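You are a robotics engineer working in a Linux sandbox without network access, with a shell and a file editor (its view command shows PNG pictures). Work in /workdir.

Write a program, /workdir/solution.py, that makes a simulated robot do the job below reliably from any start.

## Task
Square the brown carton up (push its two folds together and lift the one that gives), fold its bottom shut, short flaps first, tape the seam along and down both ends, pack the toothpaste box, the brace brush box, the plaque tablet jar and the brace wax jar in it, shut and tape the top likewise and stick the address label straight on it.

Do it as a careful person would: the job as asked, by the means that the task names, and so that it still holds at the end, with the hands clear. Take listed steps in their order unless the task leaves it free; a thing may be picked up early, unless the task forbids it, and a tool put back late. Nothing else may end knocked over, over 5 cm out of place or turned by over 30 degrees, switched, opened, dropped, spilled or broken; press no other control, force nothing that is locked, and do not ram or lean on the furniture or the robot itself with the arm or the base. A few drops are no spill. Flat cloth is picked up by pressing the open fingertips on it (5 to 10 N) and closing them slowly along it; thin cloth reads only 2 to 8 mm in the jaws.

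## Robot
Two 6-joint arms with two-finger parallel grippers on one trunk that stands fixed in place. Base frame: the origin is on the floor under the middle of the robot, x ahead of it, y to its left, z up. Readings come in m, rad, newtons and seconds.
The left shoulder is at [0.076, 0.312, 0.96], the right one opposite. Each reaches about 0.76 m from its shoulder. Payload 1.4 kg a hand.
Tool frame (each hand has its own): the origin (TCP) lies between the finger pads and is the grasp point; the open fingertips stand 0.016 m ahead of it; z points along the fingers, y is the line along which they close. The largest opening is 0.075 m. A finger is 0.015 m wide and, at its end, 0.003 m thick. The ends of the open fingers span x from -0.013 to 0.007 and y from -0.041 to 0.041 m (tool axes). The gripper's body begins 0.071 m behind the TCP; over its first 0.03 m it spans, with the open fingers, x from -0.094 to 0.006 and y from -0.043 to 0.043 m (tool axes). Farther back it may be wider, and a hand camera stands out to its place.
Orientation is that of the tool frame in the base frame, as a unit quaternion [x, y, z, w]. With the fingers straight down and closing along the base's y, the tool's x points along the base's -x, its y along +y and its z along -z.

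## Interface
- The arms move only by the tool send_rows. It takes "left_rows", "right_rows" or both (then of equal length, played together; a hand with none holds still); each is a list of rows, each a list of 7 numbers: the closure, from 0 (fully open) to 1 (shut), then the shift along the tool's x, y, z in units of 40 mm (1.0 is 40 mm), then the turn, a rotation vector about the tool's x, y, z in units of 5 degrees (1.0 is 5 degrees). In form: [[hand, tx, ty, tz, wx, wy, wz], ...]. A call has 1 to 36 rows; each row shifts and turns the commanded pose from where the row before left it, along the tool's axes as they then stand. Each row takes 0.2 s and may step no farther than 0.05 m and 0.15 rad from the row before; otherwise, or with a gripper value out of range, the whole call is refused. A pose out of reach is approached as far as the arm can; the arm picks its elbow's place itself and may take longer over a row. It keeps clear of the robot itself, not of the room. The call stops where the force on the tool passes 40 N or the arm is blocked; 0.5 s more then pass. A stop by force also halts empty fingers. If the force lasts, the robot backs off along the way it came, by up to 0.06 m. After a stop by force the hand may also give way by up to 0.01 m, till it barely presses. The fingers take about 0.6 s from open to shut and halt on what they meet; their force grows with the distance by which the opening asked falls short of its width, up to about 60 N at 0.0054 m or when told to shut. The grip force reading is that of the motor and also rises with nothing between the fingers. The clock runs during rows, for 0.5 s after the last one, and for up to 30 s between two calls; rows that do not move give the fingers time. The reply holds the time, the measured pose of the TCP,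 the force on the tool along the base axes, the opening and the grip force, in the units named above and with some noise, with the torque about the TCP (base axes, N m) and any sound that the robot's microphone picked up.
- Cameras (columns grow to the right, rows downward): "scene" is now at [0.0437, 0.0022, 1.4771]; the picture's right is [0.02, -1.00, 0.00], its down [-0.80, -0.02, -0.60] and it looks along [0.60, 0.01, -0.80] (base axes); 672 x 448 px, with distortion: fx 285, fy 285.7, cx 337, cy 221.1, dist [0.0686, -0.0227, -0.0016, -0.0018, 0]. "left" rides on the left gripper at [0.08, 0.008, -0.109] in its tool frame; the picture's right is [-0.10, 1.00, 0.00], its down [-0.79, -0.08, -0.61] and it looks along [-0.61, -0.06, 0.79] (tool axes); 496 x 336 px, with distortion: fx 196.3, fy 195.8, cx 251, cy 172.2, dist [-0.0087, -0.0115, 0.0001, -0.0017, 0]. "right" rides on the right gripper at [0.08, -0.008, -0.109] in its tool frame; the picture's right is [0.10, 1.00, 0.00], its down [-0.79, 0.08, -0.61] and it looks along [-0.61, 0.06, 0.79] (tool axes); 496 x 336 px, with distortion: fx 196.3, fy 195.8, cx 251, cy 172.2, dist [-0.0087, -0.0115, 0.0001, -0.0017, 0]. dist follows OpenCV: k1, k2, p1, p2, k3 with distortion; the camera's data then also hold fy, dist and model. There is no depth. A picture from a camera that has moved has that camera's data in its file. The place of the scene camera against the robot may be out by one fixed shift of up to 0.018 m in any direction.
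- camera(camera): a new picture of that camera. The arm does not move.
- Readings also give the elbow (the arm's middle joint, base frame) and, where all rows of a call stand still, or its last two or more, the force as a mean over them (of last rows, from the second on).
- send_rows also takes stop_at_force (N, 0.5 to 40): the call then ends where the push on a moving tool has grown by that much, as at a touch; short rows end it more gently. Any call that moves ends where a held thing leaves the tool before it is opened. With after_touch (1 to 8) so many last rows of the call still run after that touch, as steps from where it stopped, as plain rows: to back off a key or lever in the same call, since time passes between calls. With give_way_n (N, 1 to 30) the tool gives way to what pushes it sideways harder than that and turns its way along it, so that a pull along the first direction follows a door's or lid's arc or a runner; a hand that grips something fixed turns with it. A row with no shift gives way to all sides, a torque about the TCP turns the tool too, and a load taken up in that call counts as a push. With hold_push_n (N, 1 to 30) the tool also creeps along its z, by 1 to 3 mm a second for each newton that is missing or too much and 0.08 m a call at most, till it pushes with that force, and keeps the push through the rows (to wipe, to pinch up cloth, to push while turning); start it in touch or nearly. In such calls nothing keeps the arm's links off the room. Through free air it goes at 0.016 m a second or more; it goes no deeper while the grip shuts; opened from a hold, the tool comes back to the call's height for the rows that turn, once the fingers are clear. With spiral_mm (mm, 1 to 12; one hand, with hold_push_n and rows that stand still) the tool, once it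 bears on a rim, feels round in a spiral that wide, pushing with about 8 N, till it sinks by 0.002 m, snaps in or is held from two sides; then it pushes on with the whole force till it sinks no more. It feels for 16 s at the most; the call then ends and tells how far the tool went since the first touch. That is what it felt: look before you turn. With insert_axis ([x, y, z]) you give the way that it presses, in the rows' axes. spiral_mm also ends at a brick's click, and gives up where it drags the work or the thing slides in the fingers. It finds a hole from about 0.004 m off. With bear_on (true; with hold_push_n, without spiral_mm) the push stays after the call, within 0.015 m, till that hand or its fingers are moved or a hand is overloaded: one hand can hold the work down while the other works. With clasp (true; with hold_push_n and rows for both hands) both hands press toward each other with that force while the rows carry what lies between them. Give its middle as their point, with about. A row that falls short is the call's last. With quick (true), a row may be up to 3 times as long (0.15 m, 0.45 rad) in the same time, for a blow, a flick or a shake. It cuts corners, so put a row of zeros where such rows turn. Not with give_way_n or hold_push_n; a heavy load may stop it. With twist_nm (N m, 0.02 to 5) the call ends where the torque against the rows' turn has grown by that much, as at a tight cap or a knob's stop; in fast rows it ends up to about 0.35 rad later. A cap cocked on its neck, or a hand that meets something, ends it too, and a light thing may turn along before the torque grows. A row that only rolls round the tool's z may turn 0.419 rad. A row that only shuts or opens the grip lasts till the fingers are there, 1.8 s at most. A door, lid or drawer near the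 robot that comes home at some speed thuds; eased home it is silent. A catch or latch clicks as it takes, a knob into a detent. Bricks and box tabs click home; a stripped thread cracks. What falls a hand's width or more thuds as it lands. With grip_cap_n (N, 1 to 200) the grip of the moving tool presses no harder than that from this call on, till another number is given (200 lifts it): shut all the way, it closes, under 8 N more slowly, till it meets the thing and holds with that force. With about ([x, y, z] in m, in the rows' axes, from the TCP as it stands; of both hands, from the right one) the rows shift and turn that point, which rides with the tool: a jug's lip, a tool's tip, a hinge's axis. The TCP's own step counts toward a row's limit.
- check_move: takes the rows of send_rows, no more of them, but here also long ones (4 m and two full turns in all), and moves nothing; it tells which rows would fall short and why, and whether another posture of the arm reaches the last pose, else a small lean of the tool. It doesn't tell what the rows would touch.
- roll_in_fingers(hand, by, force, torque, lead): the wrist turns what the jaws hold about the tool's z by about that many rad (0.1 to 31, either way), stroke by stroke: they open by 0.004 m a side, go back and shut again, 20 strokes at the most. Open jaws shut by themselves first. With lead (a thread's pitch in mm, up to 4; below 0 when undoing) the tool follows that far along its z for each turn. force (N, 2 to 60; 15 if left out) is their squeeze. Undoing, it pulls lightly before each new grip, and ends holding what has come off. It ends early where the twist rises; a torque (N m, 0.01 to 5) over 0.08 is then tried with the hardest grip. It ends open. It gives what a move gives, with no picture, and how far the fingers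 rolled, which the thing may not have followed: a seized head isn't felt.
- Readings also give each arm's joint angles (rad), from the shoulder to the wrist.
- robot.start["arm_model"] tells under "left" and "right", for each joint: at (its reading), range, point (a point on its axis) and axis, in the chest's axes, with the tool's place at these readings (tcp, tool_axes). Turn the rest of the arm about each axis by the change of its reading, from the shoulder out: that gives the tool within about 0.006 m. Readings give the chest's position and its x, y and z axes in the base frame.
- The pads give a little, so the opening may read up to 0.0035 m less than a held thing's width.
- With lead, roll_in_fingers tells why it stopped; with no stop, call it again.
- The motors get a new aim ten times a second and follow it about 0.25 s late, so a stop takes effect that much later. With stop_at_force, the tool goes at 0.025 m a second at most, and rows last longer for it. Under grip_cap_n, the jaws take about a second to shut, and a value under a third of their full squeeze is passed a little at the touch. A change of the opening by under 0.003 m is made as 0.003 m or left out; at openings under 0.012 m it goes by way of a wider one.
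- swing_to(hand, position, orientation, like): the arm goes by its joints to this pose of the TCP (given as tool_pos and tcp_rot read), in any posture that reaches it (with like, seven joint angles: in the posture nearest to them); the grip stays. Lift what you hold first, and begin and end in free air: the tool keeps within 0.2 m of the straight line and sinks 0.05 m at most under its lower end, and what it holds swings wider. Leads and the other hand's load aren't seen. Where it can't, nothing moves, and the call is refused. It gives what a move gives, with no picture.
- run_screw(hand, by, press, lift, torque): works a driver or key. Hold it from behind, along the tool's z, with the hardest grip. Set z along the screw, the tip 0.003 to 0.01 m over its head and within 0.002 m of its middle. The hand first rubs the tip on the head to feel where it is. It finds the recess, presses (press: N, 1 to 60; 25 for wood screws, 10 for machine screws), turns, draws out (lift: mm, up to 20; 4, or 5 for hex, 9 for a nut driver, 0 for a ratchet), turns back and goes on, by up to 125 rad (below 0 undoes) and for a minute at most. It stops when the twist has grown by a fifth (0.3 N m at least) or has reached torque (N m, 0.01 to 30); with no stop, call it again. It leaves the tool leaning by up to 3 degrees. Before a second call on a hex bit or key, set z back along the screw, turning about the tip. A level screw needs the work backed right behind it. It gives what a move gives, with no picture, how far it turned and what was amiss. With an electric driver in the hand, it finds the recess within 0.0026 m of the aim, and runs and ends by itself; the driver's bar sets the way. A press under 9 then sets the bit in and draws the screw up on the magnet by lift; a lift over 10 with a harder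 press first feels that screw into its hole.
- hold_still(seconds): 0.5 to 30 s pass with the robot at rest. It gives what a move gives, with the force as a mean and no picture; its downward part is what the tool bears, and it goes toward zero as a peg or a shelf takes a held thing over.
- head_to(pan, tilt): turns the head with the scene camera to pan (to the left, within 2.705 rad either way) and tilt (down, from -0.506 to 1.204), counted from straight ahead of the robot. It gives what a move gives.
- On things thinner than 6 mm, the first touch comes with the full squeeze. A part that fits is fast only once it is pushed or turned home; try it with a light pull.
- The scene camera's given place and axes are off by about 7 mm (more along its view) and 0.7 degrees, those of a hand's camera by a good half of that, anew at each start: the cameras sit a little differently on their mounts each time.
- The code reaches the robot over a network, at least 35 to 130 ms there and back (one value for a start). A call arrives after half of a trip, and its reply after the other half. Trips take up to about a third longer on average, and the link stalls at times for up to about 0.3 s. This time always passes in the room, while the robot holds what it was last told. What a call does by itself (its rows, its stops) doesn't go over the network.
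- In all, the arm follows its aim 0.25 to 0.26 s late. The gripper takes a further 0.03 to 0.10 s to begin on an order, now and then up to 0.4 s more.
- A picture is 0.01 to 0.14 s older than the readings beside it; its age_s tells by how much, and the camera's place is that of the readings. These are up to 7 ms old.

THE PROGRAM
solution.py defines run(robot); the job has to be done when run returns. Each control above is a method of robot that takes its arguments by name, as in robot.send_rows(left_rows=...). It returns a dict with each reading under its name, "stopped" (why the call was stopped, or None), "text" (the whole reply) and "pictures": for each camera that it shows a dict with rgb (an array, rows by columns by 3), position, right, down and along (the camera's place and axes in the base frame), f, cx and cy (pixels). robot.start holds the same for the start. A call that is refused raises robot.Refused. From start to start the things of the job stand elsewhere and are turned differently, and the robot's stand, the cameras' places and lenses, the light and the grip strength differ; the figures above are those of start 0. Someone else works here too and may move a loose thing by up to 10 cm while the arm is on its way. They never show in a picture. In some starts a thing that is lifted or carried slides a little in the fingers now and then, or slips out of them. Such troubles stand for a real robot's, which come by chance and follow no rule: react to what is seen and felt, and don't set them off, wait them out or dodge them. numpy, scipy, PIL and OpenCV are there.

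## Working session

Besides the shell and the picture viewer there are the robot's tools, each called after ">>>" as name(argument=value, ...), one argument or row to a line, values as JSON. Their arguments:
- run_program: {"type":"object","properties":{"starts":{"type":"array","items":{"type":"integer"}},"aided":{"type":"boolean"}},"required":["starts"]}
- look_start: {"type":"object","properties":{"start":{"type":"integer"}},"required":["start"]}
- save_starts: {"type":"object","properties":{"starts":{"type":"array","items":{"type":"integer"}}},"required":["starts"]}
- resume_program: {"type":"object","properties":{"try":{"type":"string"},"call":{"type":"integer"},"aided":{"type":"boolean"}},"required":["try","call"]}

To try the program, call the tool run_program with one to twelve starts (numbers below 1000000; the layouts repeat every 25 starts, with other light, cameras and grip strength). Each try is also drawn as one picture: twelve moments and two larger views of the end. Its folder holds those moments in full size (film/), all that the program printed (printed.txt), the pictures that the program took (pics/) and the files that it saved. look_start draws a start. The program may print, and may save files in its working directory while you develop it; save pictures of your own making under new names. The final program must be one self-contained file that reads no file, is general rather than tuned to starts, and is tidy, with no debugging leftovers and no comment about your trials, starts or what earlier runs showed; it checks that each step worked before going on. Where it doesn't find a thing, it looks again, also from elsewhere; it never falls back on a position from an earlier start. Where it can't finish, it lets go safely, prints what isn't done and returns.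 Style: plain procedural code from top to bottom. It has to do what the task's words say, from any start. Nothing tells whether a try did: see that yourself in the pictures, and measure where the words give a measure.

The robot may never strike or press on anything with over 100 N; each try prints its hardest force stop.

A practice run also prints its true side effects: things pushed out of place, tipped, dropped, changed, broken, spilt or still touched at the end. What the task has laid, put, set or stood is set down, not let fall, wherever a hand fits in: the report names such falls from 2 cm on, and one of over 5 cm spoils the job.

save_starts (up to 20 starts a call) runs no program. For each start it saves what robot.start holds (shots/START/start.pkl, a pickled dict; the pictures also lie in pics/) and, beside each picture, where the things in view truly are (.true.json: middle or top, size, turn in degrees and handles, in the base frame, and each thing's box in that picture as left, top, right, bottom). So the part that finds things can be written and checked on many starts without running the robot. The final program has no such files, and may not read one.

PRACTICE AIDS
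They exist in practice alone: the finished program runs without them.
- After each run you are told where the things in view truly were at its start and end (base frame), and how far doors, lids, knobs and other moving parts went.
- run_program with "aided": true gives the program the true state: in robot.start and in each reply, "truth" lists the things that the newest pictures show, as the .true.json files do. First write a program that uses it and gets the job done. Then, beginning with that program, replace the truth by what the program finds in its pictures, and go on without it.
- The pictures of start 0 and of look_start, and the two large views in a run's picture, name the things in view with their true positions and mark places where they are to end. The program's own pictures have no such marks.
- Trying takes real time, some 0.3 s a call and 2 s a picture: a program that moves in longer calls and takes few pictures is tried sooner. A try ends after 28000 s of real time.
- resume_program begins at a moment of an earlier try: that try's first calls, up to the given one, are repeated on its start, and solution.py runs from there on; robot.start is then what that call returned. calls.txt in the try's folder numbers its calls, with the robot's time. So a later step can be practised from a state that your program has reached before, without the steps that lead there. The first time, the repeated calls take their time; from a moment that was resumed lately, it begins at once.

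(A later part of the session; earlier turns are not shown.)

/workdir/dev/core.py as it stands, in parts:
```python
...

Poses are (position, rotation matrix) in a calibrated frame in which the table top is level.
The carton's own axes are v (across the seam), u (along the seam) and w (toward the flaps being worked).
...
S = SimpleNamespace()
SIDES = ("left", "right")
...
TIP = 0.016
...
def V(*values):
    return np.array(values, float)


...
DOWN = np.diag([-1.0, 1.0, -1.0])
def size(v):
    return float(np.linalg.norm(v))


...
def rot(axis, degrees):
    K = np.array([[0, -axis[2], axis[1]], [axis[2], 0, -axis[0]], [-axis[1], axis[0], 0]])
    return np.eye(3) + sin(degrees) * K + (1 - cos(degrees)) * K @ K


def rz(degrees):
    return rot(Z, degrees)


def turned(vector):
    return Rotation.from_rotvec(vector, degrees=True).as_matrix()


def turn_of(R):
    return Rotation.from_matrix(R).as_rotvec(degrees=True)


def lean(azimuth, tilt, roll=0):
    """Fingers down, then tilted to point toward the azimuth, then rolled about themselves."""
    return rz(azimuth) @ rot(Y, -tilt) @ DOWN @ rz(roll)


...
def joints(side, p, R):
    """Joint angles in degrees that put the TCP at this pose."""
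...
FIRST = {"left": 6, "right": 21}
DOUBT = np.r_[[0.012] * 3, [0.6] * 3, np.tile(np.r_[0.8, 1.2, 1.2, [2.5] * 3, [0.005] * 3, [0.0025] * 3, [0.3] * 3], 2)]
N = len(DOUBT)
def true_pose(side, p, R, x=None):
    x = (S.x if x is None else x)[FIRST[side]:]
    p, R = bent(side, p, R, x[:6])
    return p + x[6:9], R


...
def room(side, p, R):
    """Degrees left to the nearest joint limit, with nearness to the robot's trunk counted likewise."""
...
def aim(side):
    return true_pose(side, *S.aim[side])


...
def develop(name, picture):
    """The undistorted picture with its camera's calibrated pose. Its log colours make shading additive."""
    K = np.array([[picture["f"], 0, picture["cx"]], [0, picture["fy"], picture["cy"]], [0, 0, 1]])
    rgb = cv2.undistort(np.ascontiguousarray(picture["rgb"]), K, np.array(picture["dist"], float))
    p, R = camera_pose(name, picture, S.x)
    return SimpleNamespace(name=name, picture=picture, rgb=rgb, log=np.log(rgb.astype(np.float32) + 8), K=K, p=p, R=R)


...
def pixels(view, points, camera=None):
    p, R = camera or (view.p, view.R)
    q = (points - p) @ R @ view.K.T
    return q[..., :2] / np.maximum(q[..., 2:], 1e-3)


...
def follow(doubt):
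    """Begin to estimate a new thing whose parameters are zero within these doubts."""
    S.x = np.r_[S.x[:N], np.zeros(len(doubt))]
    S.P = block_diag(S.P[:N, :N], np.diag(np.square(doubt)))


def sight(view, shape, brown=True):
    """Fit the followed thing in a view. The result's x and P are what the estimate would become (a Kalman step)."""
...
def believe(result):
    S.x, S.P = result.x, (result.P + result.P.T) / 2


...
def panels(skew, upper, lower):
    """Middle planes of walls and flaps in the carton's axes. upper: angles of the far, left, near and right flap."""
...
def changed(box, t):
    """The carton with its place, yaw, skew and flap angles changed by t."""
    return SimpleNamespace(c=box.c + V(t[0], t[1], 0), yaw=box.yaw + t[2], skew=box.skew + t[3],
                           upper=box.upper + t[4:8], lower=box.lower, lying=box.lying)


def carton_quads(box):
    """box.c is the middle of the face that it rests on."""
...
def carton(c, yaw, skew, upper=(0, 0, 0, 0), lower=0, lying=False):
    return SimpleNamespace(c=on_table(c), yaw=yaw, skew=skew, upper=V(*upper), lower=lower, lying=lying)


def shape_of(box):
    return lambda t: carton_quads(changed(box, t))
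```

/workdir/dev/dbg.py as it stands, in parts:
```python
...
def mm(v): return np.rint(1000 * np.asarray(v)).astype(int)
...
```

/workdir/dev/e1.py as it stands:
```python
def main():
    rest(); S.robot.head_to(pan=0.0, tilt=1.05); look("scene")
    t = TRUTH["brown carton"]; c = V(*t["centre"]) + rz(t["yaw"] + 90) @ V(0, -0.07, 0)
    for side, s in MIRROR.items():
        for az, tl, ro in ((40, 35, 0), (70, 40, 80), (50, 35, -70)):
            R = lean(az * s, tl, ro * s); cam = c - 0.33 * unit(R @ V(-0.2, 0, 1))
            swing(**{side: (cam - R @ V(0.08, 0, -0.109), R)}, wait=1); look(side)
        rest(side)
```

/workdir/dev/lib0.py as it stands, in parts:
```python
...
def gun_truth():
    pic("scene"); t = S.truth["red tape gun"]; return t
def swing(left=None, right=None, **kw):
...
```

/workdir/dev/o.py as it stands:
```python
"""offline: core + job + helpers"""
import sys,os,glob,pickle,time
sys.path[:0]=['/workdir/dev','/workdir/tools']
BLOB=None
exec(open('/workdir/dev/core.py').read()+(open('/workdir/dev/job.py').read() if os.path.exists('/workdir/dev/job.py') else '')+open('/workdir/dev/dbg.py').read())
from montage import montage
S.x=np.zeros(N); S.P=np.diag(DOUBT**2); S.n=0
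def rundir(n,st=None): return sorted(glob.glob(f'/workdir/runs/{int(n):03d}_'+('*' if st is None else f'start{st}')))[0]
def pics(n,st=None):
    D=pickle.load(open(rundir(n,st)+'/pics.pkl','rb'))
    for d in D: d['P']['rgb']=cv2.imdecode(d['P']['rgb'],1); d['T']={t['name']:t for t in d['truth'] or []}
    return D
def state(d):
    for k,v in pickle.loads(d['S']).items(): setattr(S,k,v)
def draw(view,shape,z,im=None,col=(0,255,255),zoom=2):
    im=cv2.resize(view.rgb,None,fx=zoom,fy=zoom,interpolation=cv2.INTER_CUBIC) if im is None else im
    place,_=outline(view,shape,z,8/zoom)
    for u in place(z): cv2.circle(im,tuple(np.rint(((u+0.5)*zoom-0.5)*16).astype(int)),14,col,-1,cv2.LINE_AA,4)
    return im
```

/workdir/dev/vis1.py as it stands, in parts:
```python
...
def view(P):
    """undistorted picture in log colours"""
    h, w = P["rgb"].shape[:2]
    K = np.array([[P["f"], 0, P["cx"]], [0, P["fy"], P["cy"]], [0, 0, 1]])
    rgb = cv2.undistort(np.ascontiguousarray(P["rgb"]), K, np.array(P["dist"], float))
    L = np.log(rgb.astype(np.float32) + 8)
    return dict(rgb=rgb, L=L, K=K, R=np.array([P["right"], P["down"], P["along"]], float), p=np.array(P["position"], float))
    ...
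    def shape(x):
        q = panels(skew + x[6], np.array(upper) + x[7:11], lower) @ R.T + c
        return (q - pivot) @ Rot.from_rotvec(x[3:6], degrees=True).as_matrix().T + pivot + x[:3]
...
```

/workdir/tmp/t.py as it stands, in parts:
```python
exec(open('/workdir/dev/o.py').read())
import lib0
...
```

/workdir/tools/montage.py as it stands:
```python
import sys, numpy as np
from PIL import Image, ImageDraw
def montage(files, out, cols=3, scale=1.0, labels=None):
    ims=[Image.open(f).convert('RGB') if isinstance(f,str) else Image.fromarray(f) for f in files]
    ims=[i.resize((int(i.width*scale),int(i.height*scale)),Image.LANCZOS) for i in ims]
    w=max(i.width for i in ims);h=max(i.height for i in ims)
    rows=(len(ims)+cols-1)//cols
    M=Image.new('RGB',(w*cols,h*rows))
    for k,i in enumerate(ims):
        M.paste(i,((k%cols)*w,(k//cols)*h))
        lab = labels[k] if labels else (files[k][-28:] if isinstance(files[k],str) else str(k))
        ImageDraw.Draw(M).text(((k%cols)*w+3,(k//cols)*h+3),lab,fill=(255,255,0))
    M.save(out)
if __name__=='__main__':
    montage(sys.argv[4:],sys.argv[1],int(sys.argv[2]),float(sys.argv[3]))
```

View /workdir/tmp/m.png

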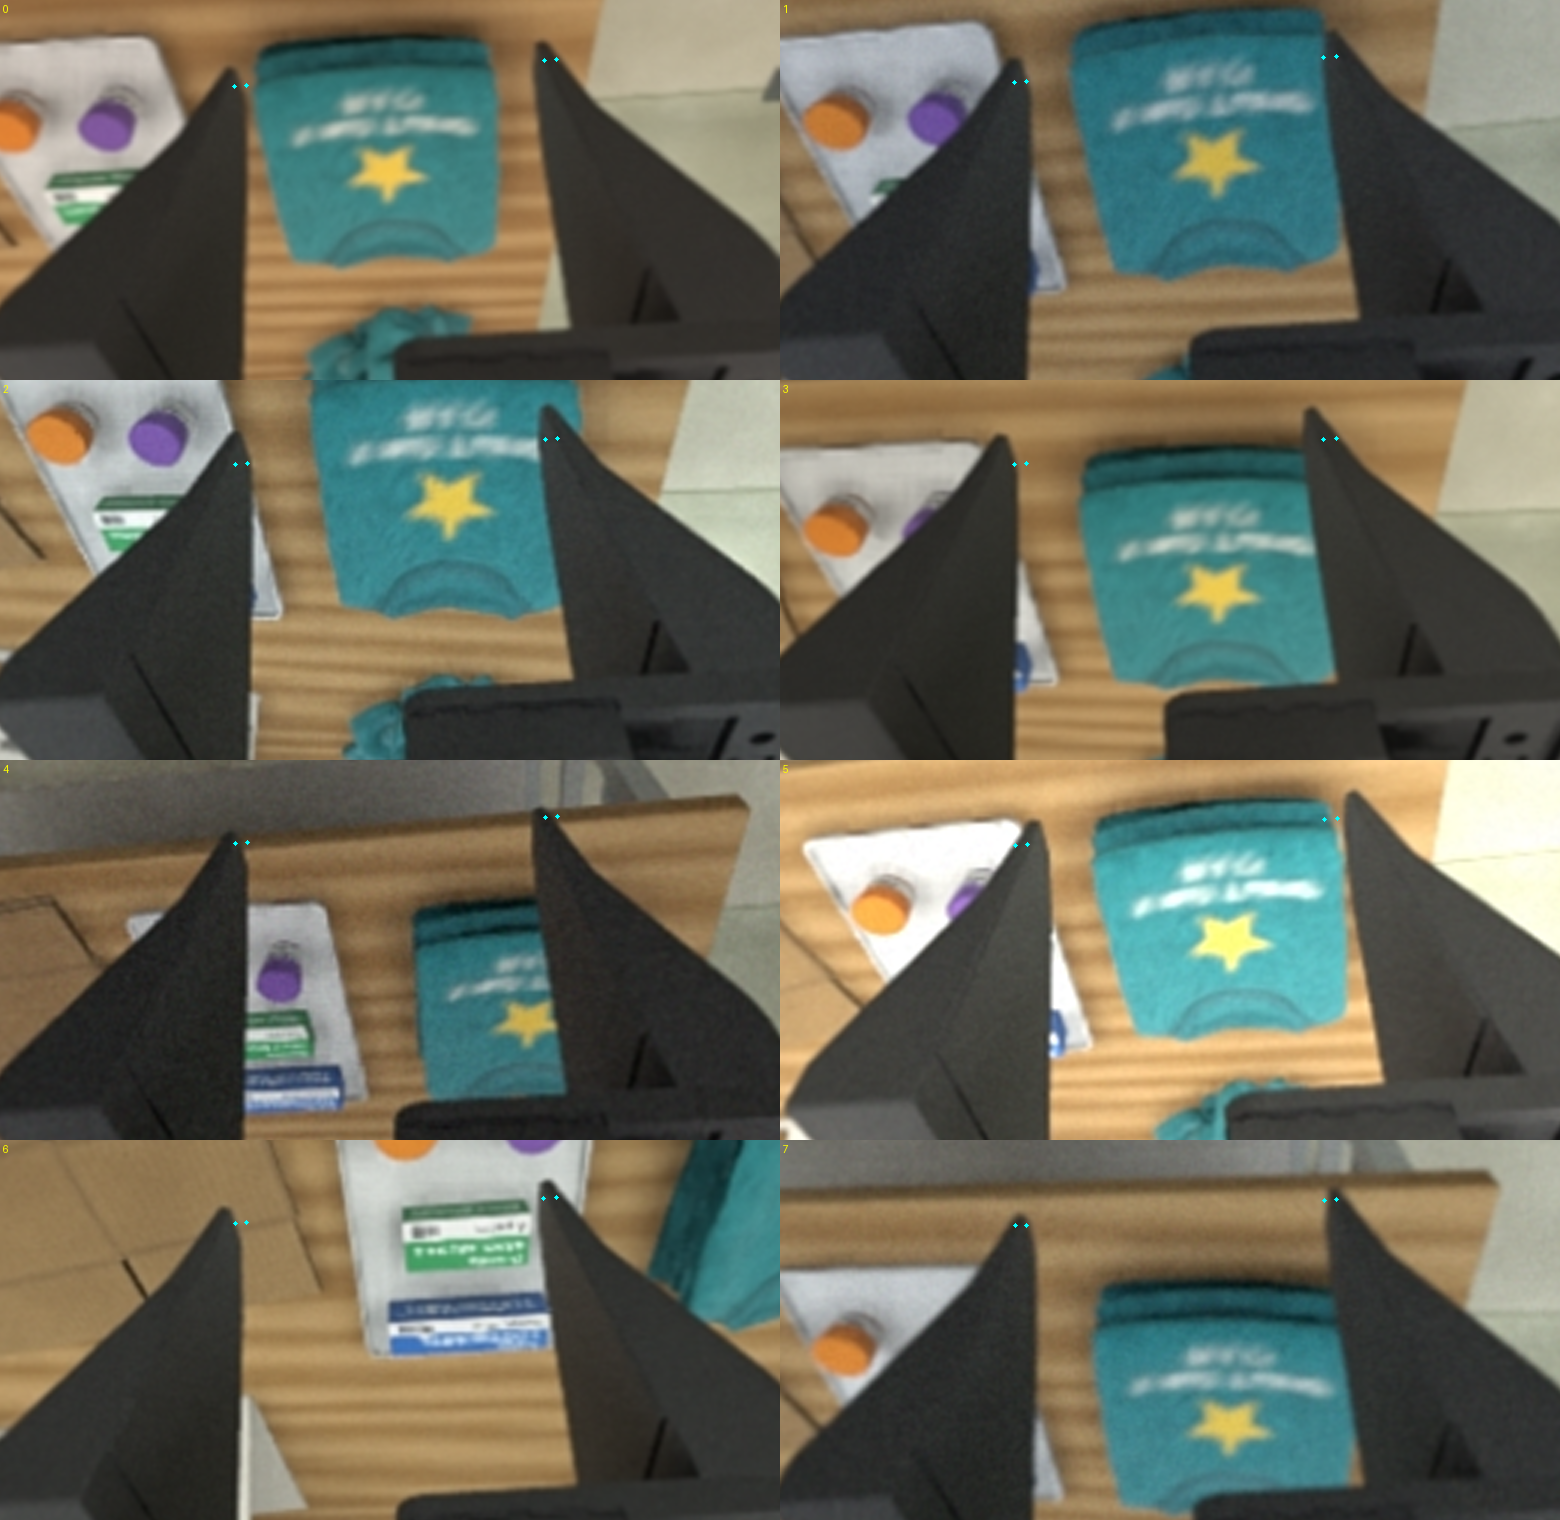

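```bash
cd /workdir
cat > dev/job.py <<'E'


# ---------------------------------------------------------------- finding the carton, and calibrating on it

def sample(view, points):
    """Log colours at these points of the room."""
    uv = pixels(view, points).astype(np.float32)
    colours = cv2.remap(view.log, uv.reshape(-1, uv.shape[-2], 2), None, cv2.INTER_LINEAR)
    return colours.reshape(*uv.shape[:-1], 3)


def faces(box):
    """Points spread over the carton's panels."""
    quads, shares = carton_quads(box), np.linspace(0.08, 0.92, 4)
    return np.concatenate([quads[:, 0] + a * (quads[:, 1] - quads[:, 0]) + b * (quads[:, 3] - quads[:, 0])
                           for a in shares for b in shares])


def likely_places(view, box, reach, turn):
    """Places around the expected one at which the carton's outline would hold the most even brown."""
    steps = np.arange(-reach, reach + 0.001, 0.012)
    shifts = np.array([V(x, y, 0) for x in steps for y in steps])
    points, ranked = faces(box) - box.c, []
    for yaw in np.arange(-turn, turn + 1, 5):
        colours = sample(view, box.c + shifts[:, None] + points @ rz(yaw).T)
        warmth = colours[..., 0] - colours[..., 2]
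        middle = np.median(warmth, axis=1)
        uneven = np.minimum(abs(warmth - middle[:, None]), 0.1).mean(1) + (abs(middle - 0.65) > 0.35)
        ranked += [(uneven[k], *shifts[k, :2], yaw) for k in np.argsort(uneven)[:2]]
    return [changed(box, np.r_[t[1:], np.zeros(5)]) for t in sorted(ranked)[:6]]


def matches(result):
    return result.share > 0.55 and result.count > 30


def correct(measure, measured, doubt):
    """A Kalman step for a direct measurement."""
    H = np.array([(measure(S.x + step) - measure(S.x)) / 1e-4 for step in 1e-4 * np.eye(len(S.x))]).T
    gain = np.linalg.solve(H @ S.P @ H.T + doubt ** 2 * np.eye(len(H)), H @ S.P).T
    believe(SimpleNamespace(x=S.x + gain @ (measured - measure(S.x)), P=S.P - gain @ H @ S.P))


def calibrate_mount(side, views):
    """Place a hand's camera by its open fingertips, the only dark things that all its views share."""
    def expected(x):
        (offset, mount), x = S.mount[side], x[FIRST[side]:]
        corners = np.array([V(0.005, y, TIP) for y in (-0.039, 0.039)])
        return pixels(views[0], corners, (offset + x[9:12], turned(x[12:15]) @ mount)).ravel()

    light, found = np.max([view.rgb[..., 0] for view in views], axis=0).astype(np.float32), []
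    for u, v in np.rint(expected(S.x)).astype(int).reshape(2, 2):
        patch = cv2.resize(light[v - 16:v + 20, u - 20:u + 20], None, fx=4, fy=4, interpolation=cv2.INTER_CUBIC)
        dark = patch < (np.percentile(patch, 4) + np.percentile(patch[:40], 30)) / 2
        labels = cv2.connectedComponents(dark.astype(np.uint8))[1]
        rows, columns = np.nonzero(labels == np.bincount(labels[-8:][dark[-8:]], minlength=2).argmax())
        top = rows < rows.min() + 5
        found += [u - 20 + (columns[top].mean() - 1.5) / 4, v - 16 + (rows.min() - 2) / 4]
    if abs(found - expected(S.x)).max() < 15 and abs(found[1] - found[3] - np.diff(expected(S.x)[[3, 1]])[0]) < 3.5:
        correct(expected, V(*found), 0.7)
    return V(*found)
E
cat > tmp/a.py <<'E'
exec(open('/workdir/dev/o.py').read())
ims=[]
for st in (0,2,3,7,8,9,12,15,17,19):
    D=pics(63,st); state(D[0]); v=develop('scene',D[0]['P']); t0=time.time()
    box=carton(V(0.45,0.03,0),0,178,lying=True)
    follow([0.012,0.012,3,0.2,.3,.3,.3,.3])
    res=[(sight(v,shape_of(b)),b) for b in likely_places(v,box,0.2,30)]
    r,box=max(res,key=lambda a:a[0].score); believe(r); T=D[0]['T']['brown carton']
    err=lambda: (mm(changed(box,S.x[N:]).c-T['centre'])[:2].tolist(), round(changed(box,S.x[N:]).yaw-T['yaw']-90,1))
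    print(st,[f'{a.score:.0f}' for a,_ in res],f'{r.share:.2f}',r.count,err(),f'{time.time()-t0:.1f}s')
    if st in (0,3): ims.append(draw(v,shape_of(box),r.z)[300:600,450:950])
    views={s:[develop(s,d['P']) for d in D if d['name']==s] for s in SIDES}
    for s in SIDES:
        f=calibrate_mount(s,views[s]); m0=S.x[FIRST[s]+9:FIRST[s]+12].copy(); out=[]
        for w in views[s]:
            r=sight(w,shape_of(box)); out.append(f'{r.score:.0f}/{r.share:.2f}/{r.count} d{mm(r.z[:3])}{np.round(r.z[3:6],1)}')
            if st in (0,): ims.append(draw(w,shape_of(box),r.z,zoom=1))
            if matches(r): believe(r)
        print('   ',s[0],np.round(f,1),mm(m0),mm(S.x[FIRST[s]+9:FIRST[s]+12]),*out)
    print('    end',err(),np.round(S.x[6:12],1),np.round(S.x[21:27],1))
montage(ims,'tmp/m.png',3,1.0)
E
python3 tmp/a.py
```

```text
0 ['58', '57', '58', '56', '56', '56'] 0.76 139 ([-1, 8], np.float64(-0.6)) 0.8s
    l [196.9 154.5 301.3 145.8] [ 0  2 -1] [ 0  2 -1] 36/0.42/63 d[-4 -1  7][-1.7  0.   0.8] 30/0.37/58 d[0 2 4][-1.1 -0.3  0.4] 32/0.47/63 d[-3  4 10][-1.1 -0.4  1.1]
    r [192.8 146.  298.  154.8] [0 4 0] [0 4 0] 31/0.29/50 d[-6  2 -3][ 0.6  3.  -2.2] 24/0.25/38 d[ 0  5 -3][ 1.7  4.1 -2. ] 27/0.31/43 d[ -6  -4 -13][ 0.5  2.2 -2.7]
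    end ([-1, 8], np.float64(-0.6)) [0. 0. 0. 0. 0. 0.] [0. 0. 0. 0. 0. 0.]
2 ['59', '59', '59', '59', '56', '55'] 0.72 136 ([-7, -2], np.float64(-0.8)) 0.9s
    l [199.  148.8 303.  139.5] [-2  0 -3] [-2  0 -3] 31/0.41/59 d[-8  6  1][1.3 3.7 0.4] 30/0.36/54 d[-6  2  6][-0.7  3.8  0.2] 32/0.38/56 d[-3  8 -3][2.  3.7 0.1]
    r [196.1 143.2 300.1 151.8] [ 0  2 -2] [ 0  2 -2] 40/0.40/69 d[-4 -3  0][-1.3  0.5 -0.5] 31/0.39/54 d[-4 -1 -1][-0.5  0.7 -0.3] 34/0.51/65 d[-3 -5 -1][-0.8  0.5 -0.6]
    end ([-7, -2], np.float64(-0.8)) [0. 0. 0. 0. 0. 0.] [0. 0. 0. 0. 0. 0.]
3 ['49', '49', '48', '48', '45', '44'] 0.54 109 ([8, 11], np.float64(-1.2)) 0.9s
    l [194.  149.8 297.8 140.8] [-2  4 -3] [-2  4 -3] 42/0.45/78 d[ 2 14 -4][ 2.2  2.2 -1.2] 33/0.40/66 d[-1 10  1][ 0.6  2.5 -1.3] 28/0.43/58 d[ 3 10 -2][ 2.9  1.9 -0.8]
    r [192.2 140.  302.2 149. ] [-5  4  2] [-5  4  2] 30/0.37/56 d[ -3  -1 -10][-2.6  2.7 -1.9] 32/0.36/56 d[ 0  7 -6][-0.3  3.6 -1.7] 31/0.41/59 d[ -2  -3 -11][-3.4  2.9 -1.5]
    end ([8, 11], np.float64(-1.2)) [0. 0. 0. 0. 0. 0.] [0. 0. 0. 0. 0. 0.]
7 ['62', '62', '61', '61', '60', '60'] 0.70 140 ([-12, 12], np.float64(-0.1)) 0.8s
    l [200.5 156.8 305.5 147.5] [ 1 -1  1] [ 1 -1  1] 26/0.32/51 d[-14   7   0][1.1 4.4 2.1] 25/0.27/42 d[-10   2   9][0.1 4.9 1.8] 26/0.32/46 d[-11  10 -15][1.5 3.6 2.1]
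    r [193.6 146.5 296.7 156.2] [ 2  4 -1] [ 2  4 -1] 33/0.38/62 d[-4  6  3][ 1.3 -1.  -0.6] 28/0.35/48 d[-2  5 -4][ 1.  -0.6 -0.7] 31/0.41/54 d[-4  2  6][ 1.3 -0.3 -0.6]
    end ([-12, 12], np.float64(-0.1)) [0. 0. 0. 0. 0. 0.] [0. 0. 0. 0. 0. 0.]
8 ['61', '62', '62', '62', '60', '60'] 0.84 154 ([3, 16], np.float64(-0.2)) 0.9s
    l [197.6 158.8 302.3 149.8] [3 2 1] [3 2 1] 33/0.44/66 d[ 1 13  1][3.7 0.  0.9] 33/0.38/63 d[-1  5 -3][3.7 1.2 0.9] 36/0.48/76 d[ 3 11  4][ 3.8 -0.2  0.5]
    r [200.2 144.5 306.3 153.2] [-1 -1  1] [-1 -1  1] 29/0.33/53 d[ 6  5 -1][ 0.6 -2.5  2.5] 31/0.41/58 d[ 3  1 -9][ 1.2 -3.5  2.9] 29/0.39/53 d[ 7 10  2][ 1.4 -2.6  2.6]
    end ([3, 16], np.float64(-0.2)) [-0. -0. -0. -0. -0. -0.] [-0. -0. -0. -0. -0. -0.]
9 ['47', '47', '46', '45', '47', '44'] 0.61 108 ([8, 6], np.float64(-0.4)) 0.9s
    l [194.7 153.5 294.3 145.8] [ 4  5 -7] [ 4  5 -7] 29/0.35/51 d[-1 -4  1][-2.6 -0.5  1.6] 26/0.33/49 d[3 1 3][-1.7 -0.2  0.7] 28/0.39/53 d[-2  4  9][-1.3  0.1  2. ]
    r [199.2 146.2 304.1 154.5] [0 0 0] [0 0 0] 31/0.43/68 d[ 1  4 -3][ 2.5  1.3 -0.6] 27/0.33/48 d[ 4  3 -2][ 2.   0.6 -1.3] 32/0.45/57 d[ 0 -1 -9][ 2.5  0.6 -1.5]
    end ([8, 6], np.float64(-0.4)) [0. 0. 0. 0. 0. 0.] [0. 0. 0. 0. 0. 0.]
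12 ['45', '47', '46', '45', '45', '44'] 0.52 95 ([4, 15], np.float64(-0.1)) 0.9s
    l [193.4 146.5 296.4 137.5] [-4  4 -6] [-4  4 -6] 27/0.33/43 d[ 4  3 11][-0.7 -2.5 -2.3] 28/0.34/50 d[2 8 2][-0.1 -4.6 -2.4] 25/0.35/47 d[ 3 -2 12][-1.5 -2.9 -1.4]
    r [194.8 140.2 311.1 150.2] [-9  0  9] [-9  0  9] 37/0.43/67 d[-1  2 -3][-0.   1.9 -0.3] 32/0.37/57 d[ 1  6 -3][ 0.9  1.9 -0.4] 30/0.38/51 d[  0   0 -10][-0.5  0.9 -1. ]
    end ([4, 15], np.float64(-0.1)) [0. 0. 0. 0. 0. 0.] [0. 0. 0. 0. 0. 0.]
15 ['72', '72', '72', '70', '72', '67'] 0.68 157 ([-7, 2], np.float64(-0.8)) 0.9s
    l [197.7 151.2 297.5 142.8] [ 2  3 -6] [ 2  3 -6] 37/0.44/67 d[-5  3  3][-1.2  1.  -0.4] 34/0.46/68 d[-4  4  7][-1.3  1.5 -0.4] 27/0.44/56 d[-2  3 -2][-1.4  1.6 -0.1]
    r [197.4 141.2 305.8 150.5] [-4  0  2] [-4  0  2] 30/0.38/57 d[ 3 -4  4][-0.4 -1.2  3.8] 28/0.34/51 d[  0  -5 -12][ 0.9 -3.4  2.7] 31/0.40/58 d[2 5 9][-0.8 -2.4  2.4]
    end ([-7, 2], np.float64(-0.8)) [0. 0. 0. 0. 0. 0.] [0. 0. 0. 0. 0. 0.]
17 ['49', '48', '48', '43', '47', '47'] 0.61 114 ([14, 4], np.float64(-0.6)) 0.8s
    l [198.8 156.8 304.  147.8] [1 0 1] [1 0 1] 31/0.42/59 d[ 4 -3  2][-2.1 -0.   0.9] 33/0.39/61 d[ 6 -1  4][-1.1 -1.1  1. ] 32/0.44/61 d[5 1 2][-2.4  0.4  0.6]
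    r [192.5 143.  299.4 152. ] [-2  4  1] [-2  4  1] 33/0.38/63 d[10 -4  1][-1.6 -1.5  2.1] 26/0.32/45 d[  7  -3 -11][-1.1 -2.4  2. ] 31/0.37/51 d[9 3 0][-1.1 -2.3  1.6]
    end ([14, 4], np.float64(-0.6)) [0. 0. 0. 0. 0. 0.] [0. 0. 0. 0. 0. 0.]
19 ['54', '54', '53', '53', '52', '52'] 0.61 124 ([-7, -10], np.float64(-0.2)) 0.8s
    l [202.1 153.8 310.1 145.2] [-1 -3  2] [-1 -3  2] 36/0.42/63 d[-6 -6  0][-1.2  0.6  2.6] 32/0.39/61 d[ 0 -6  1][-0.5  2.   1.9] 32/0.48/66 d[-6  3  3][-0.4  1.9  3.3]
    r [199.7 142.2 304.6 151. ] [-2  0 -1] [-2  0 -1] 34/0.44/69 d[ 0 -5 -2][ 0.  -1.4  0.6] 28/0.36/51 d[-1 -6 -6][-0.5 -1.6  1.2] 29/0.39/54 d[-1 -3  5][-0.3 -1.9  0.3]
    end ([-7, -10], np.float64(-0.2)) [-0. -0. -0. -0. -0. -0.] [-0. -0. -0. -0. -0. -0.]
```

View /workdir/tmp/m.png

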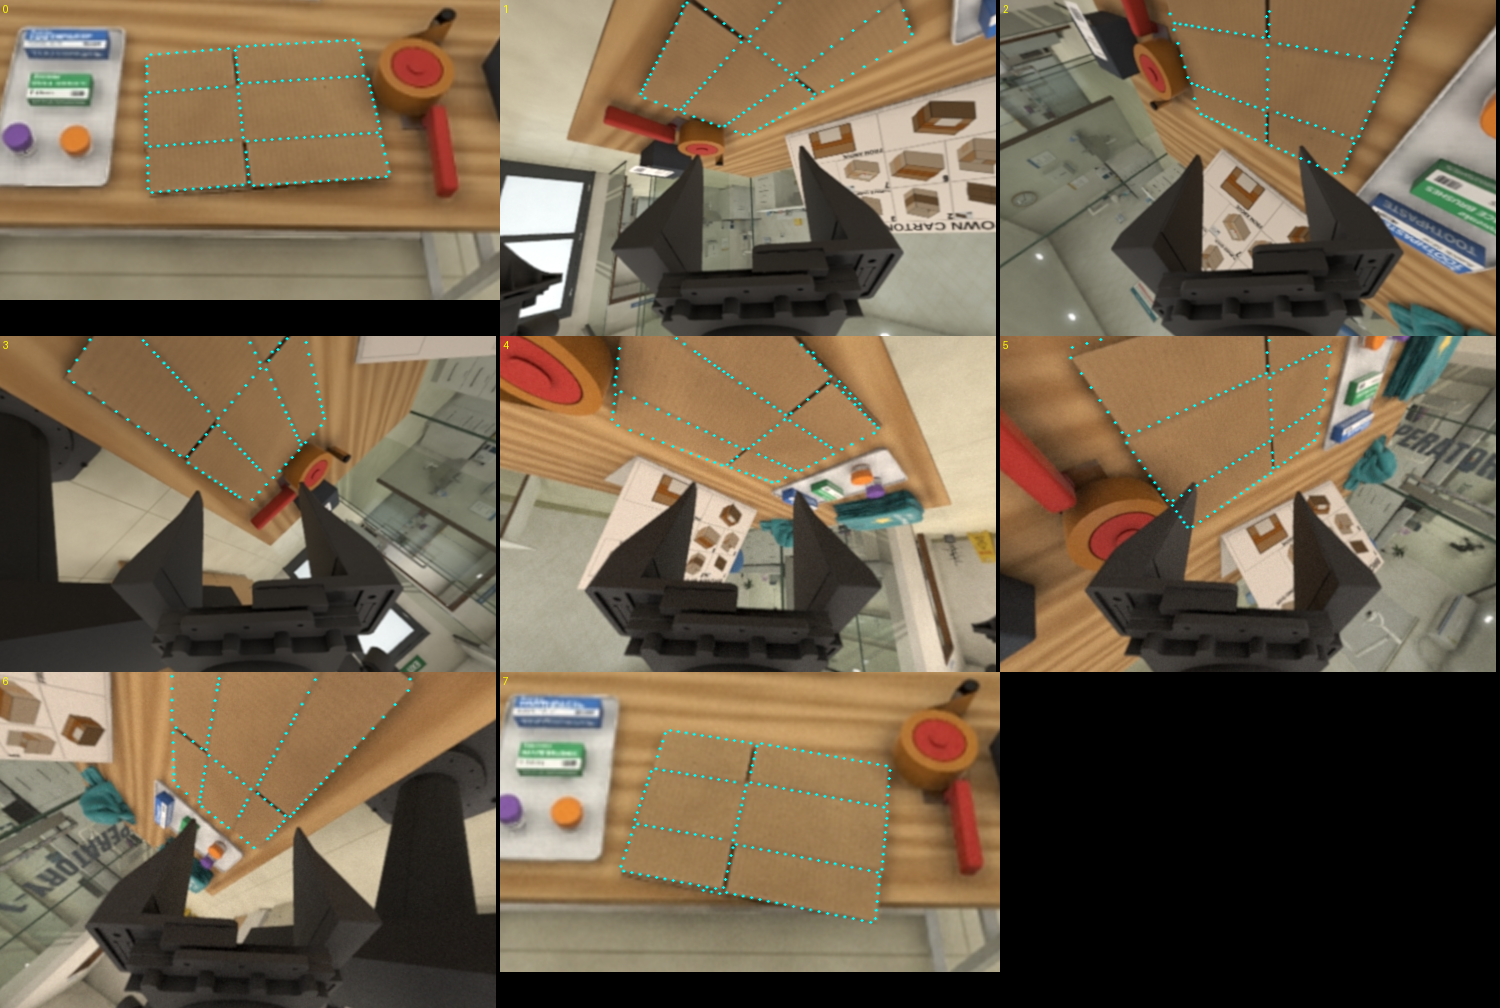

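```bash
cd /workdir; sed -i 's/return result.share > 0.55 and result.count > 30/return result.share > 0.22 and result.count > 30/' dev/job.py; cat > tmp/a.py <<'E'
exec(open('/workdir/dev/o.py').read())
ims=[]
for st in (0,2,3,7,8,9,12,15,17,19):
    D=pics(63,st); state(D[0]); v=develop('scene',D[0]['P']); t0=time.time()
    box=carton(V(0.45,0.03,0),0,178,lying=True)
    follow([0.012,0.012,3,0.2,.3,.3,.3,.3])
    res=[(sight(v,shape_of(b)),b) for b in likely_places(v,box,0.2,30)[:2]]
    r,box=max(res,key=lambda a:a[0].score); believe(r); T=D[0]['T']['brown carton']
    err=lambda: (mm(changed(box,S.x[N:]).c-T['centre'])[:2].tolist(), float(round(changed(box,S.x[N:]).yaw-T['yaw']-90,1)))
    views={s:[develop(s,d['P']) for d in D if d['name']==s] for s in SIDES}; out=[]
    for s in SIDES:
        f=calibrate_mount(s,views[s]); m0=S.x[FIRST[s]+9:FIRST[s]+12].copy()
        light=np.max([w.rgb for w in views[s]],axis=0)
        im=cv2.resize(light[120:175,175:325],None,fx=2.6,fy=2.6,interpolation=cv2.INTER_CUBIC)
        for u in f.reshape(2,2): cv2.circle(im,tuple(np.rint((u-[175,120]+0.5)*2.6-0.5).astype(int)),1,(255,0,0),-1)
        ims.append(im)
        for w in views[s]:
            r=sight(w,shape_of(box)); believe(r)
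            p,R=w.p,w.R; tip=p+R@S.mount[s][1].T@(V(0,0,TIP)-S.mount[s][0])
            out.append(f'{mm(r.z[:3]+np.cross(np.radians(r.z[3:6]),tip-p))}{size(r.z[3:6]):.1f}')
    print(st,err(),*out,'sd',np.round(np.sqrt(np.diag(S.P))[6:12],1))
montage(ims,'tmp/m.png',4,1.0)
E
python3 tmp/a.py
```

```text
0 ([3, 0], -0.5) [ 1 -2  8]2.3 [ 2 -1 -3]0.8 [1 1 4]1.0 [ 1 -6 -8]3.6 [-1  2 -1]0.5 [ 1 -1 -1]0.6 sd [0.5 0.7 0.9 0.9 0.4 0.6]
2 ([-7, -1], -0.6) [-11   7  -8]3.9 [1 0 2]0.7 [1 4 1]0.7 [-7 -6 -3]1.4 [0 0 0]0.2 [ 0 -2  0]0.5 sd [0.5 0.7 0.9 0.9 0.4 0.6]
3 ([-8, -2], -1.0) [ -2  14 -11]3.3 [-2 -1  3]0.6 [1 0 1]0.4 [ -7 -12 -18]4.3 [0 3 4]0.8 [ 0 -2  0]0.5 sd [0.5 0.7 0.8 0.9 0.4 0.6]
7 ([-7, 6], 0.2) [-15  12 -10]5.0 [-2  0  2]0.4 [1 3 1]0.8 [-7  4  8]1.3 [-1  1 -4]0.7 [ 1 -1  2]0.5 sd [0.5 0.7 0.9 0.9 0.4 0.6]
8 ([-2, 9], 0.2) [ 2 18 -5]3.8 [-2 -3 -1]0.9 [1 0 1]0.7 [0 7 8]4.1 [-1  1 -6]0.4 [ 0 -1  1]0.7 sd [0.5 0.7 0.9 0.9 0.4 0.6]
9 ([7, 1], -0.7) [ 2 -3  6]3.1 [ 0 -1  0]0.4 [2 1 2]0.8 [4 0 1]2.3 [ 0  1 -1]0.1 [-1 -1 -1]0.7 sd [0.6 0.7 0.8 1.  0.5 0.6]
12 ([2, 3], -0.6) [ 3 -1 17]3.5 [ 3  2 -2]0.7 [1 0 0]0.3 [ 4 -4 -6]1.8 [-3  5  1]0.4 [ 2 -2 -2]0.9 sd [0.6 0.7 0.8 1.  0.5 0.6]
15 ([-1, -2], -0.3) [-7  1  3]1.6 [ 0 -2 -1]0.5 [2 1 1]0.4 [-2 -4  5]4.1 [ 2 -1 -5]0.4 [0 0 2]0.8 sd [0.5 0.7 0.9 0.9 0.4 0.6]
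17 ([5, 0], -0.8) [ 6 -4  6]2.3 [1 1 0]0.4 [-1  2  1]0.2 [ 8 -4  1]3.1 [ 1  3 -3]0.1 [-1  0  0]0.2 sd [0.5 0.7 0.9 0.9 0.5 0.6]
19 ([0, -1], -0.4) [-2 -3  1]3.0 [ 0 -1 -2]0.4 [1 1 2]0.8 [ 2 -4  1]1.5 [ 0  2 -1]0.3 [ 0 -1  0]0.7 sd [0.6 0.7 0.8 1.  0.5 0.6]
```

View /workdir/tmp/m.png

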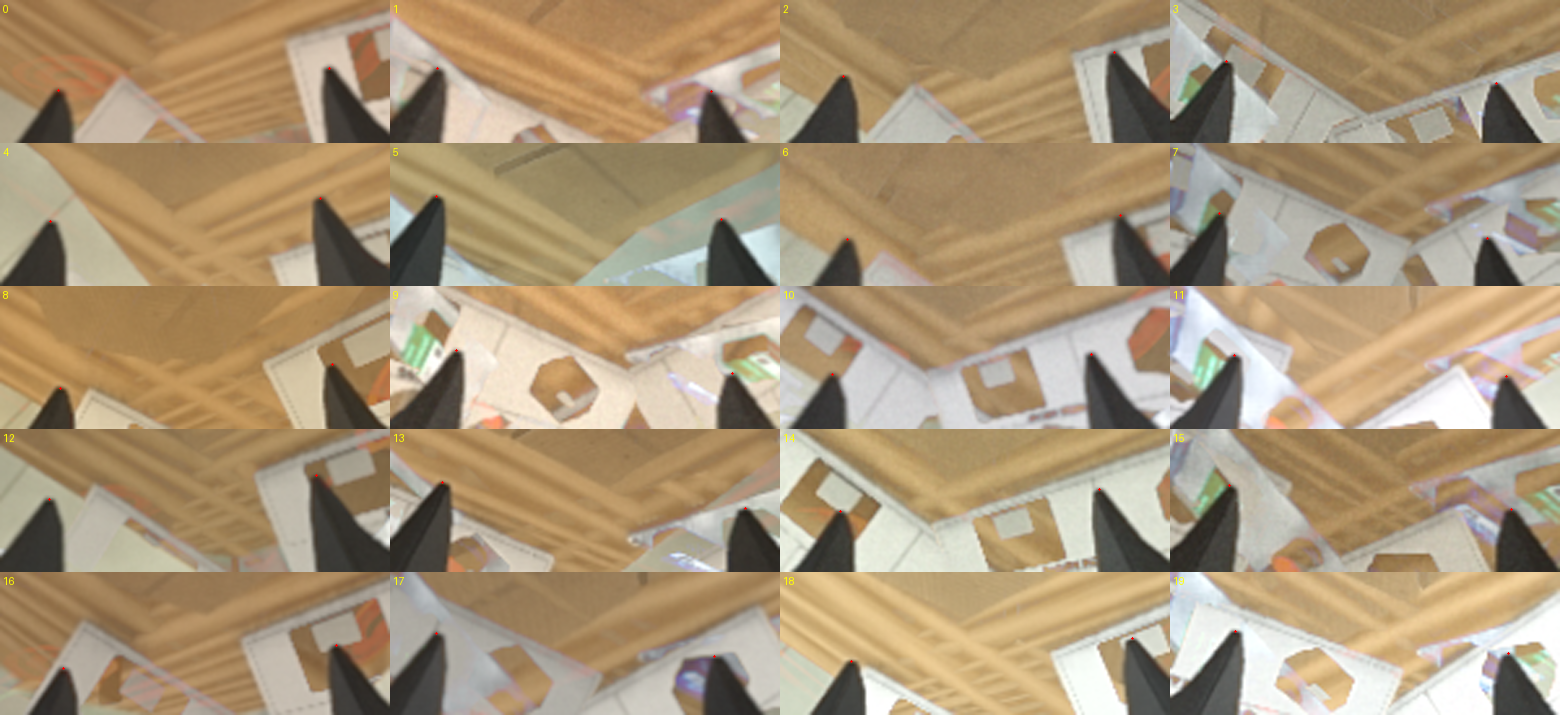

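```bash
cd /workdir; sed -i 's/\[0.0025\] \* 3, \[0.3\] \* 3/[0.0035] * 3, [0.3] * 3/' dev/core.py; cat > tmp/a.py <<'E'
exec(open('/workdir/dev/o.py').read())
for st in (0,3,8,12):
    D=pics(63,st); out=[]
    for d in D[1:]:
        state(d); s=d['name']; P=d['P']; R=np.array([P['right'],P['down'],P['along']]).T@S.mount[s][1].T; p=V(*P['position'])-R@S.mount[s][0]
        out.append(f"{mm(p-S.aim[s][0])}{np.round(joints(s,p,R)-joints(s,*S.aim[s]),1)}")
    print(st,*out[:4])
S.x=np.zeros(N); S.x[6:12]=[0.12,2.38,-1.73,3.32,2.51,-1.01]; S.x[21:27]=[-0.88,0.54,0.09,1.7,-1.75,-3.66]
def tp(tag,side,pt,R):
    p,Q=true_pose(side,pt-R[:,2]*TIP,R); print(tag,side,mm(p+Q[:,2]*TIP-pt),'z',R[:,2],'->',Q[:,2],'turn',np.round(turn_of(Q@R.T),1))
tp('sq','right',V(0.4,-0.23,0.743),lean(90,18,90)); tp('sq','left',V(0.4,0.12,0.743),lean(-90,28,-90))
tp('gun','right',V(0.36,-0.32,0.755),rot(Y,-20)@DOWN); tp('gunrev','right',V(0.35,-0.385,0.755),rz(75)@rot(Y,-20)@DOWN@rz(180))
tp('tumble','left',V(0.4,0.1,0.85),lean(-72,83,-90)); tp('tumble','right',V(0.4,-0.1,0.85),lean(72,83,90))
tp('short','left',V(0.41,0.1,0.95),lean(-80,45,0)); tp('short','right',V(0.45,-0.1,0.95),lean(100,45,0))
# colours
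import collections
C=collections.defaultdict(list)
for st in (0,2,3,7,8,9,12,15,17,19):
    D=pics(63,st); state(D[0]); v=develop('scene',D[0]['P']); box=carton(V(0.45,0.03,0),0,178,lying=True); follow([0.012,0.012,3,0.2,.3,.3,.3,.3])
    box=likely_places(v,box,0.2,30)[0]; r=sight(v,shape_of(box)); believe(r); v=develop('scene',D[0]['P']); T=D[0]['T']; b=changed(box,S.x[N:]); off=b.c-T['brown carton']['centre']; off[2]=0
    ch=lambda c: V(c[0]-c[1],c[1]-c[2],c.mean())
    c0=ch(np.median(sample(v,faces(b)),0)); C['carton'].append(c0)
    for k,dp in (('brace wax jar',(0,0,.016)),('plaque tablet jar',(0,0,.02)),('brace brush box',(0.012,0,.011)),('toothpaste box',(0.01,0,.015)),('address label',(0.01,0,0)),('red tape gun',(-0.09,-0.018,0.01))):
        if k in T: C[k].append(ch(sample(v,(V(*T[k]['centre'])+off+dp)[None])[0])-c0)
    g=T['red tape gun']; C['roll'].append(ch(sample(v,(V(*g['centre'])+off+rz(g['yaw'])@V(0.03,0.053,0.027))[None])[0])-c0)
    C['tray'].append(ch(sample(v,(V(*T['brace brush box']['centre'])+off+V(-0.05,0,-0.011))[None])[0])-c0)
for k,a in C.items(): a=np.array(a); print(k,np.round(np.median(a,0),2),np.round(a.min(0),2),np.round(a.max(0),2))
print([t for k,t in T.items() if 'carton' not in k and 'shirt' not in k and 'jar' not in k and 'box' not in k])
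E
python3 tmp/a.py
```

```text
0 [-3 -1  1][ 0.3 -0.5  0.5 -0.1 -0.1 -0.1] [-1 -1  1][ 0.2 -0.4  0.3 -0.2  0.4  0.2] [-1  0 -2][-0.   0.2 -0.   0.2 -0.2  0.4] [-1  1  1][ 0.1 -0.2  0.2 -0.1 -0.1  0.4]
3 [ 0 -2  0][ 0.3  0.2 -0.1 -0.3  0.2  0.3] [1 0 1][ 0.1 -0.  -0.2  0.   0.2  0. ] [0 1 0][-0.4 -0.1  0.1  0.1 -0.5  0.3] [ 1 -1  0][-0.1  0.2 -0.4  0.5  0.1  0. ]
8 [-1 -3  2][ 0.4 -0.1 -0.2 -0.  -0.   0.3] [ 0 -1  1][ 0.2 -0.1 -0.2  0.3  0.2 -0.1] [-1  0 -1][-0.1  0.1 -0.2  0.4 -0.4  0.1] [1 1 2][ 0.1 -0.  -0.3  0.2  0.   0. ]
12 [-1 -2  0][ 0.2  0.1 -0.1 -0.1 -0.1  0.2] [0 1 0][-0.1 -0.2  0.1  0.1  0.1 -0.3] [ 1  0 -1][-0.2  0.2 -0.  -0.1 -0.2  0.2] [-1 -1 -1][-0.2 -0.1  0.3 -0.1 -0.1  0.3]
sq right [-9 -3 -1] z [ 0.     0.309 -0.951] -> [-0.034  0.337 -0.941] turn [1.7 1.2 2.6]
sq left [ -9   9 -13] z [ 0.    -0.469 -0.883] -> [-0.05  -0.417 -0.908] turn [ 3.4  2.8 -0.8]
gun right [-10  -1  -4] z [ 0.342  0.    -0.94 ] -> [ 0.306  0.029 -0.952] turn [0.6 2.1 3.1]
gunrev right [-8  5  2] z [ 0.089  0.33  -0.94 ] -> [ 0.081  0.374 -0.924] turn [ 2.5 -0.4  2.3]
tumble left [  8   0 -19] z [ 0.307 -0.944 -0.122] -> [ 0.333 -0.929 -0.162] turn [1.4 3.  2.1]
tumble right [-5 -5 -7] z [ 0.307  0.944 -0.122] -> [ 0.289  0.949 -0.125] turn [-0.6 -1.1  1.2]
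short left [ -2   8 -13] z [ 0.123 -0.696 -0.707] -> [ 0.093 -0.651 -0.753] turn [3.5 2.4 0.1]
short right [-3 -3 -1] z [-0.123  0.696 -0.707] -> [-0.146  0.712 -0.687] turn [1.6 0.1 1.8]Traceback (most recent call last):
  File "/workdir/tmp/a.py", line 25, in <module>
    g=T['red tape gun']; C['roll'].append(ch(sample(v,(V(*g['centre'])+off+rz(g['yaw'])@V(0.03,0.053,0.027))[None])[0])-c0)
      ~^^^^^^^^^^^^^^^^
KeyError: 'red tape gun'
```

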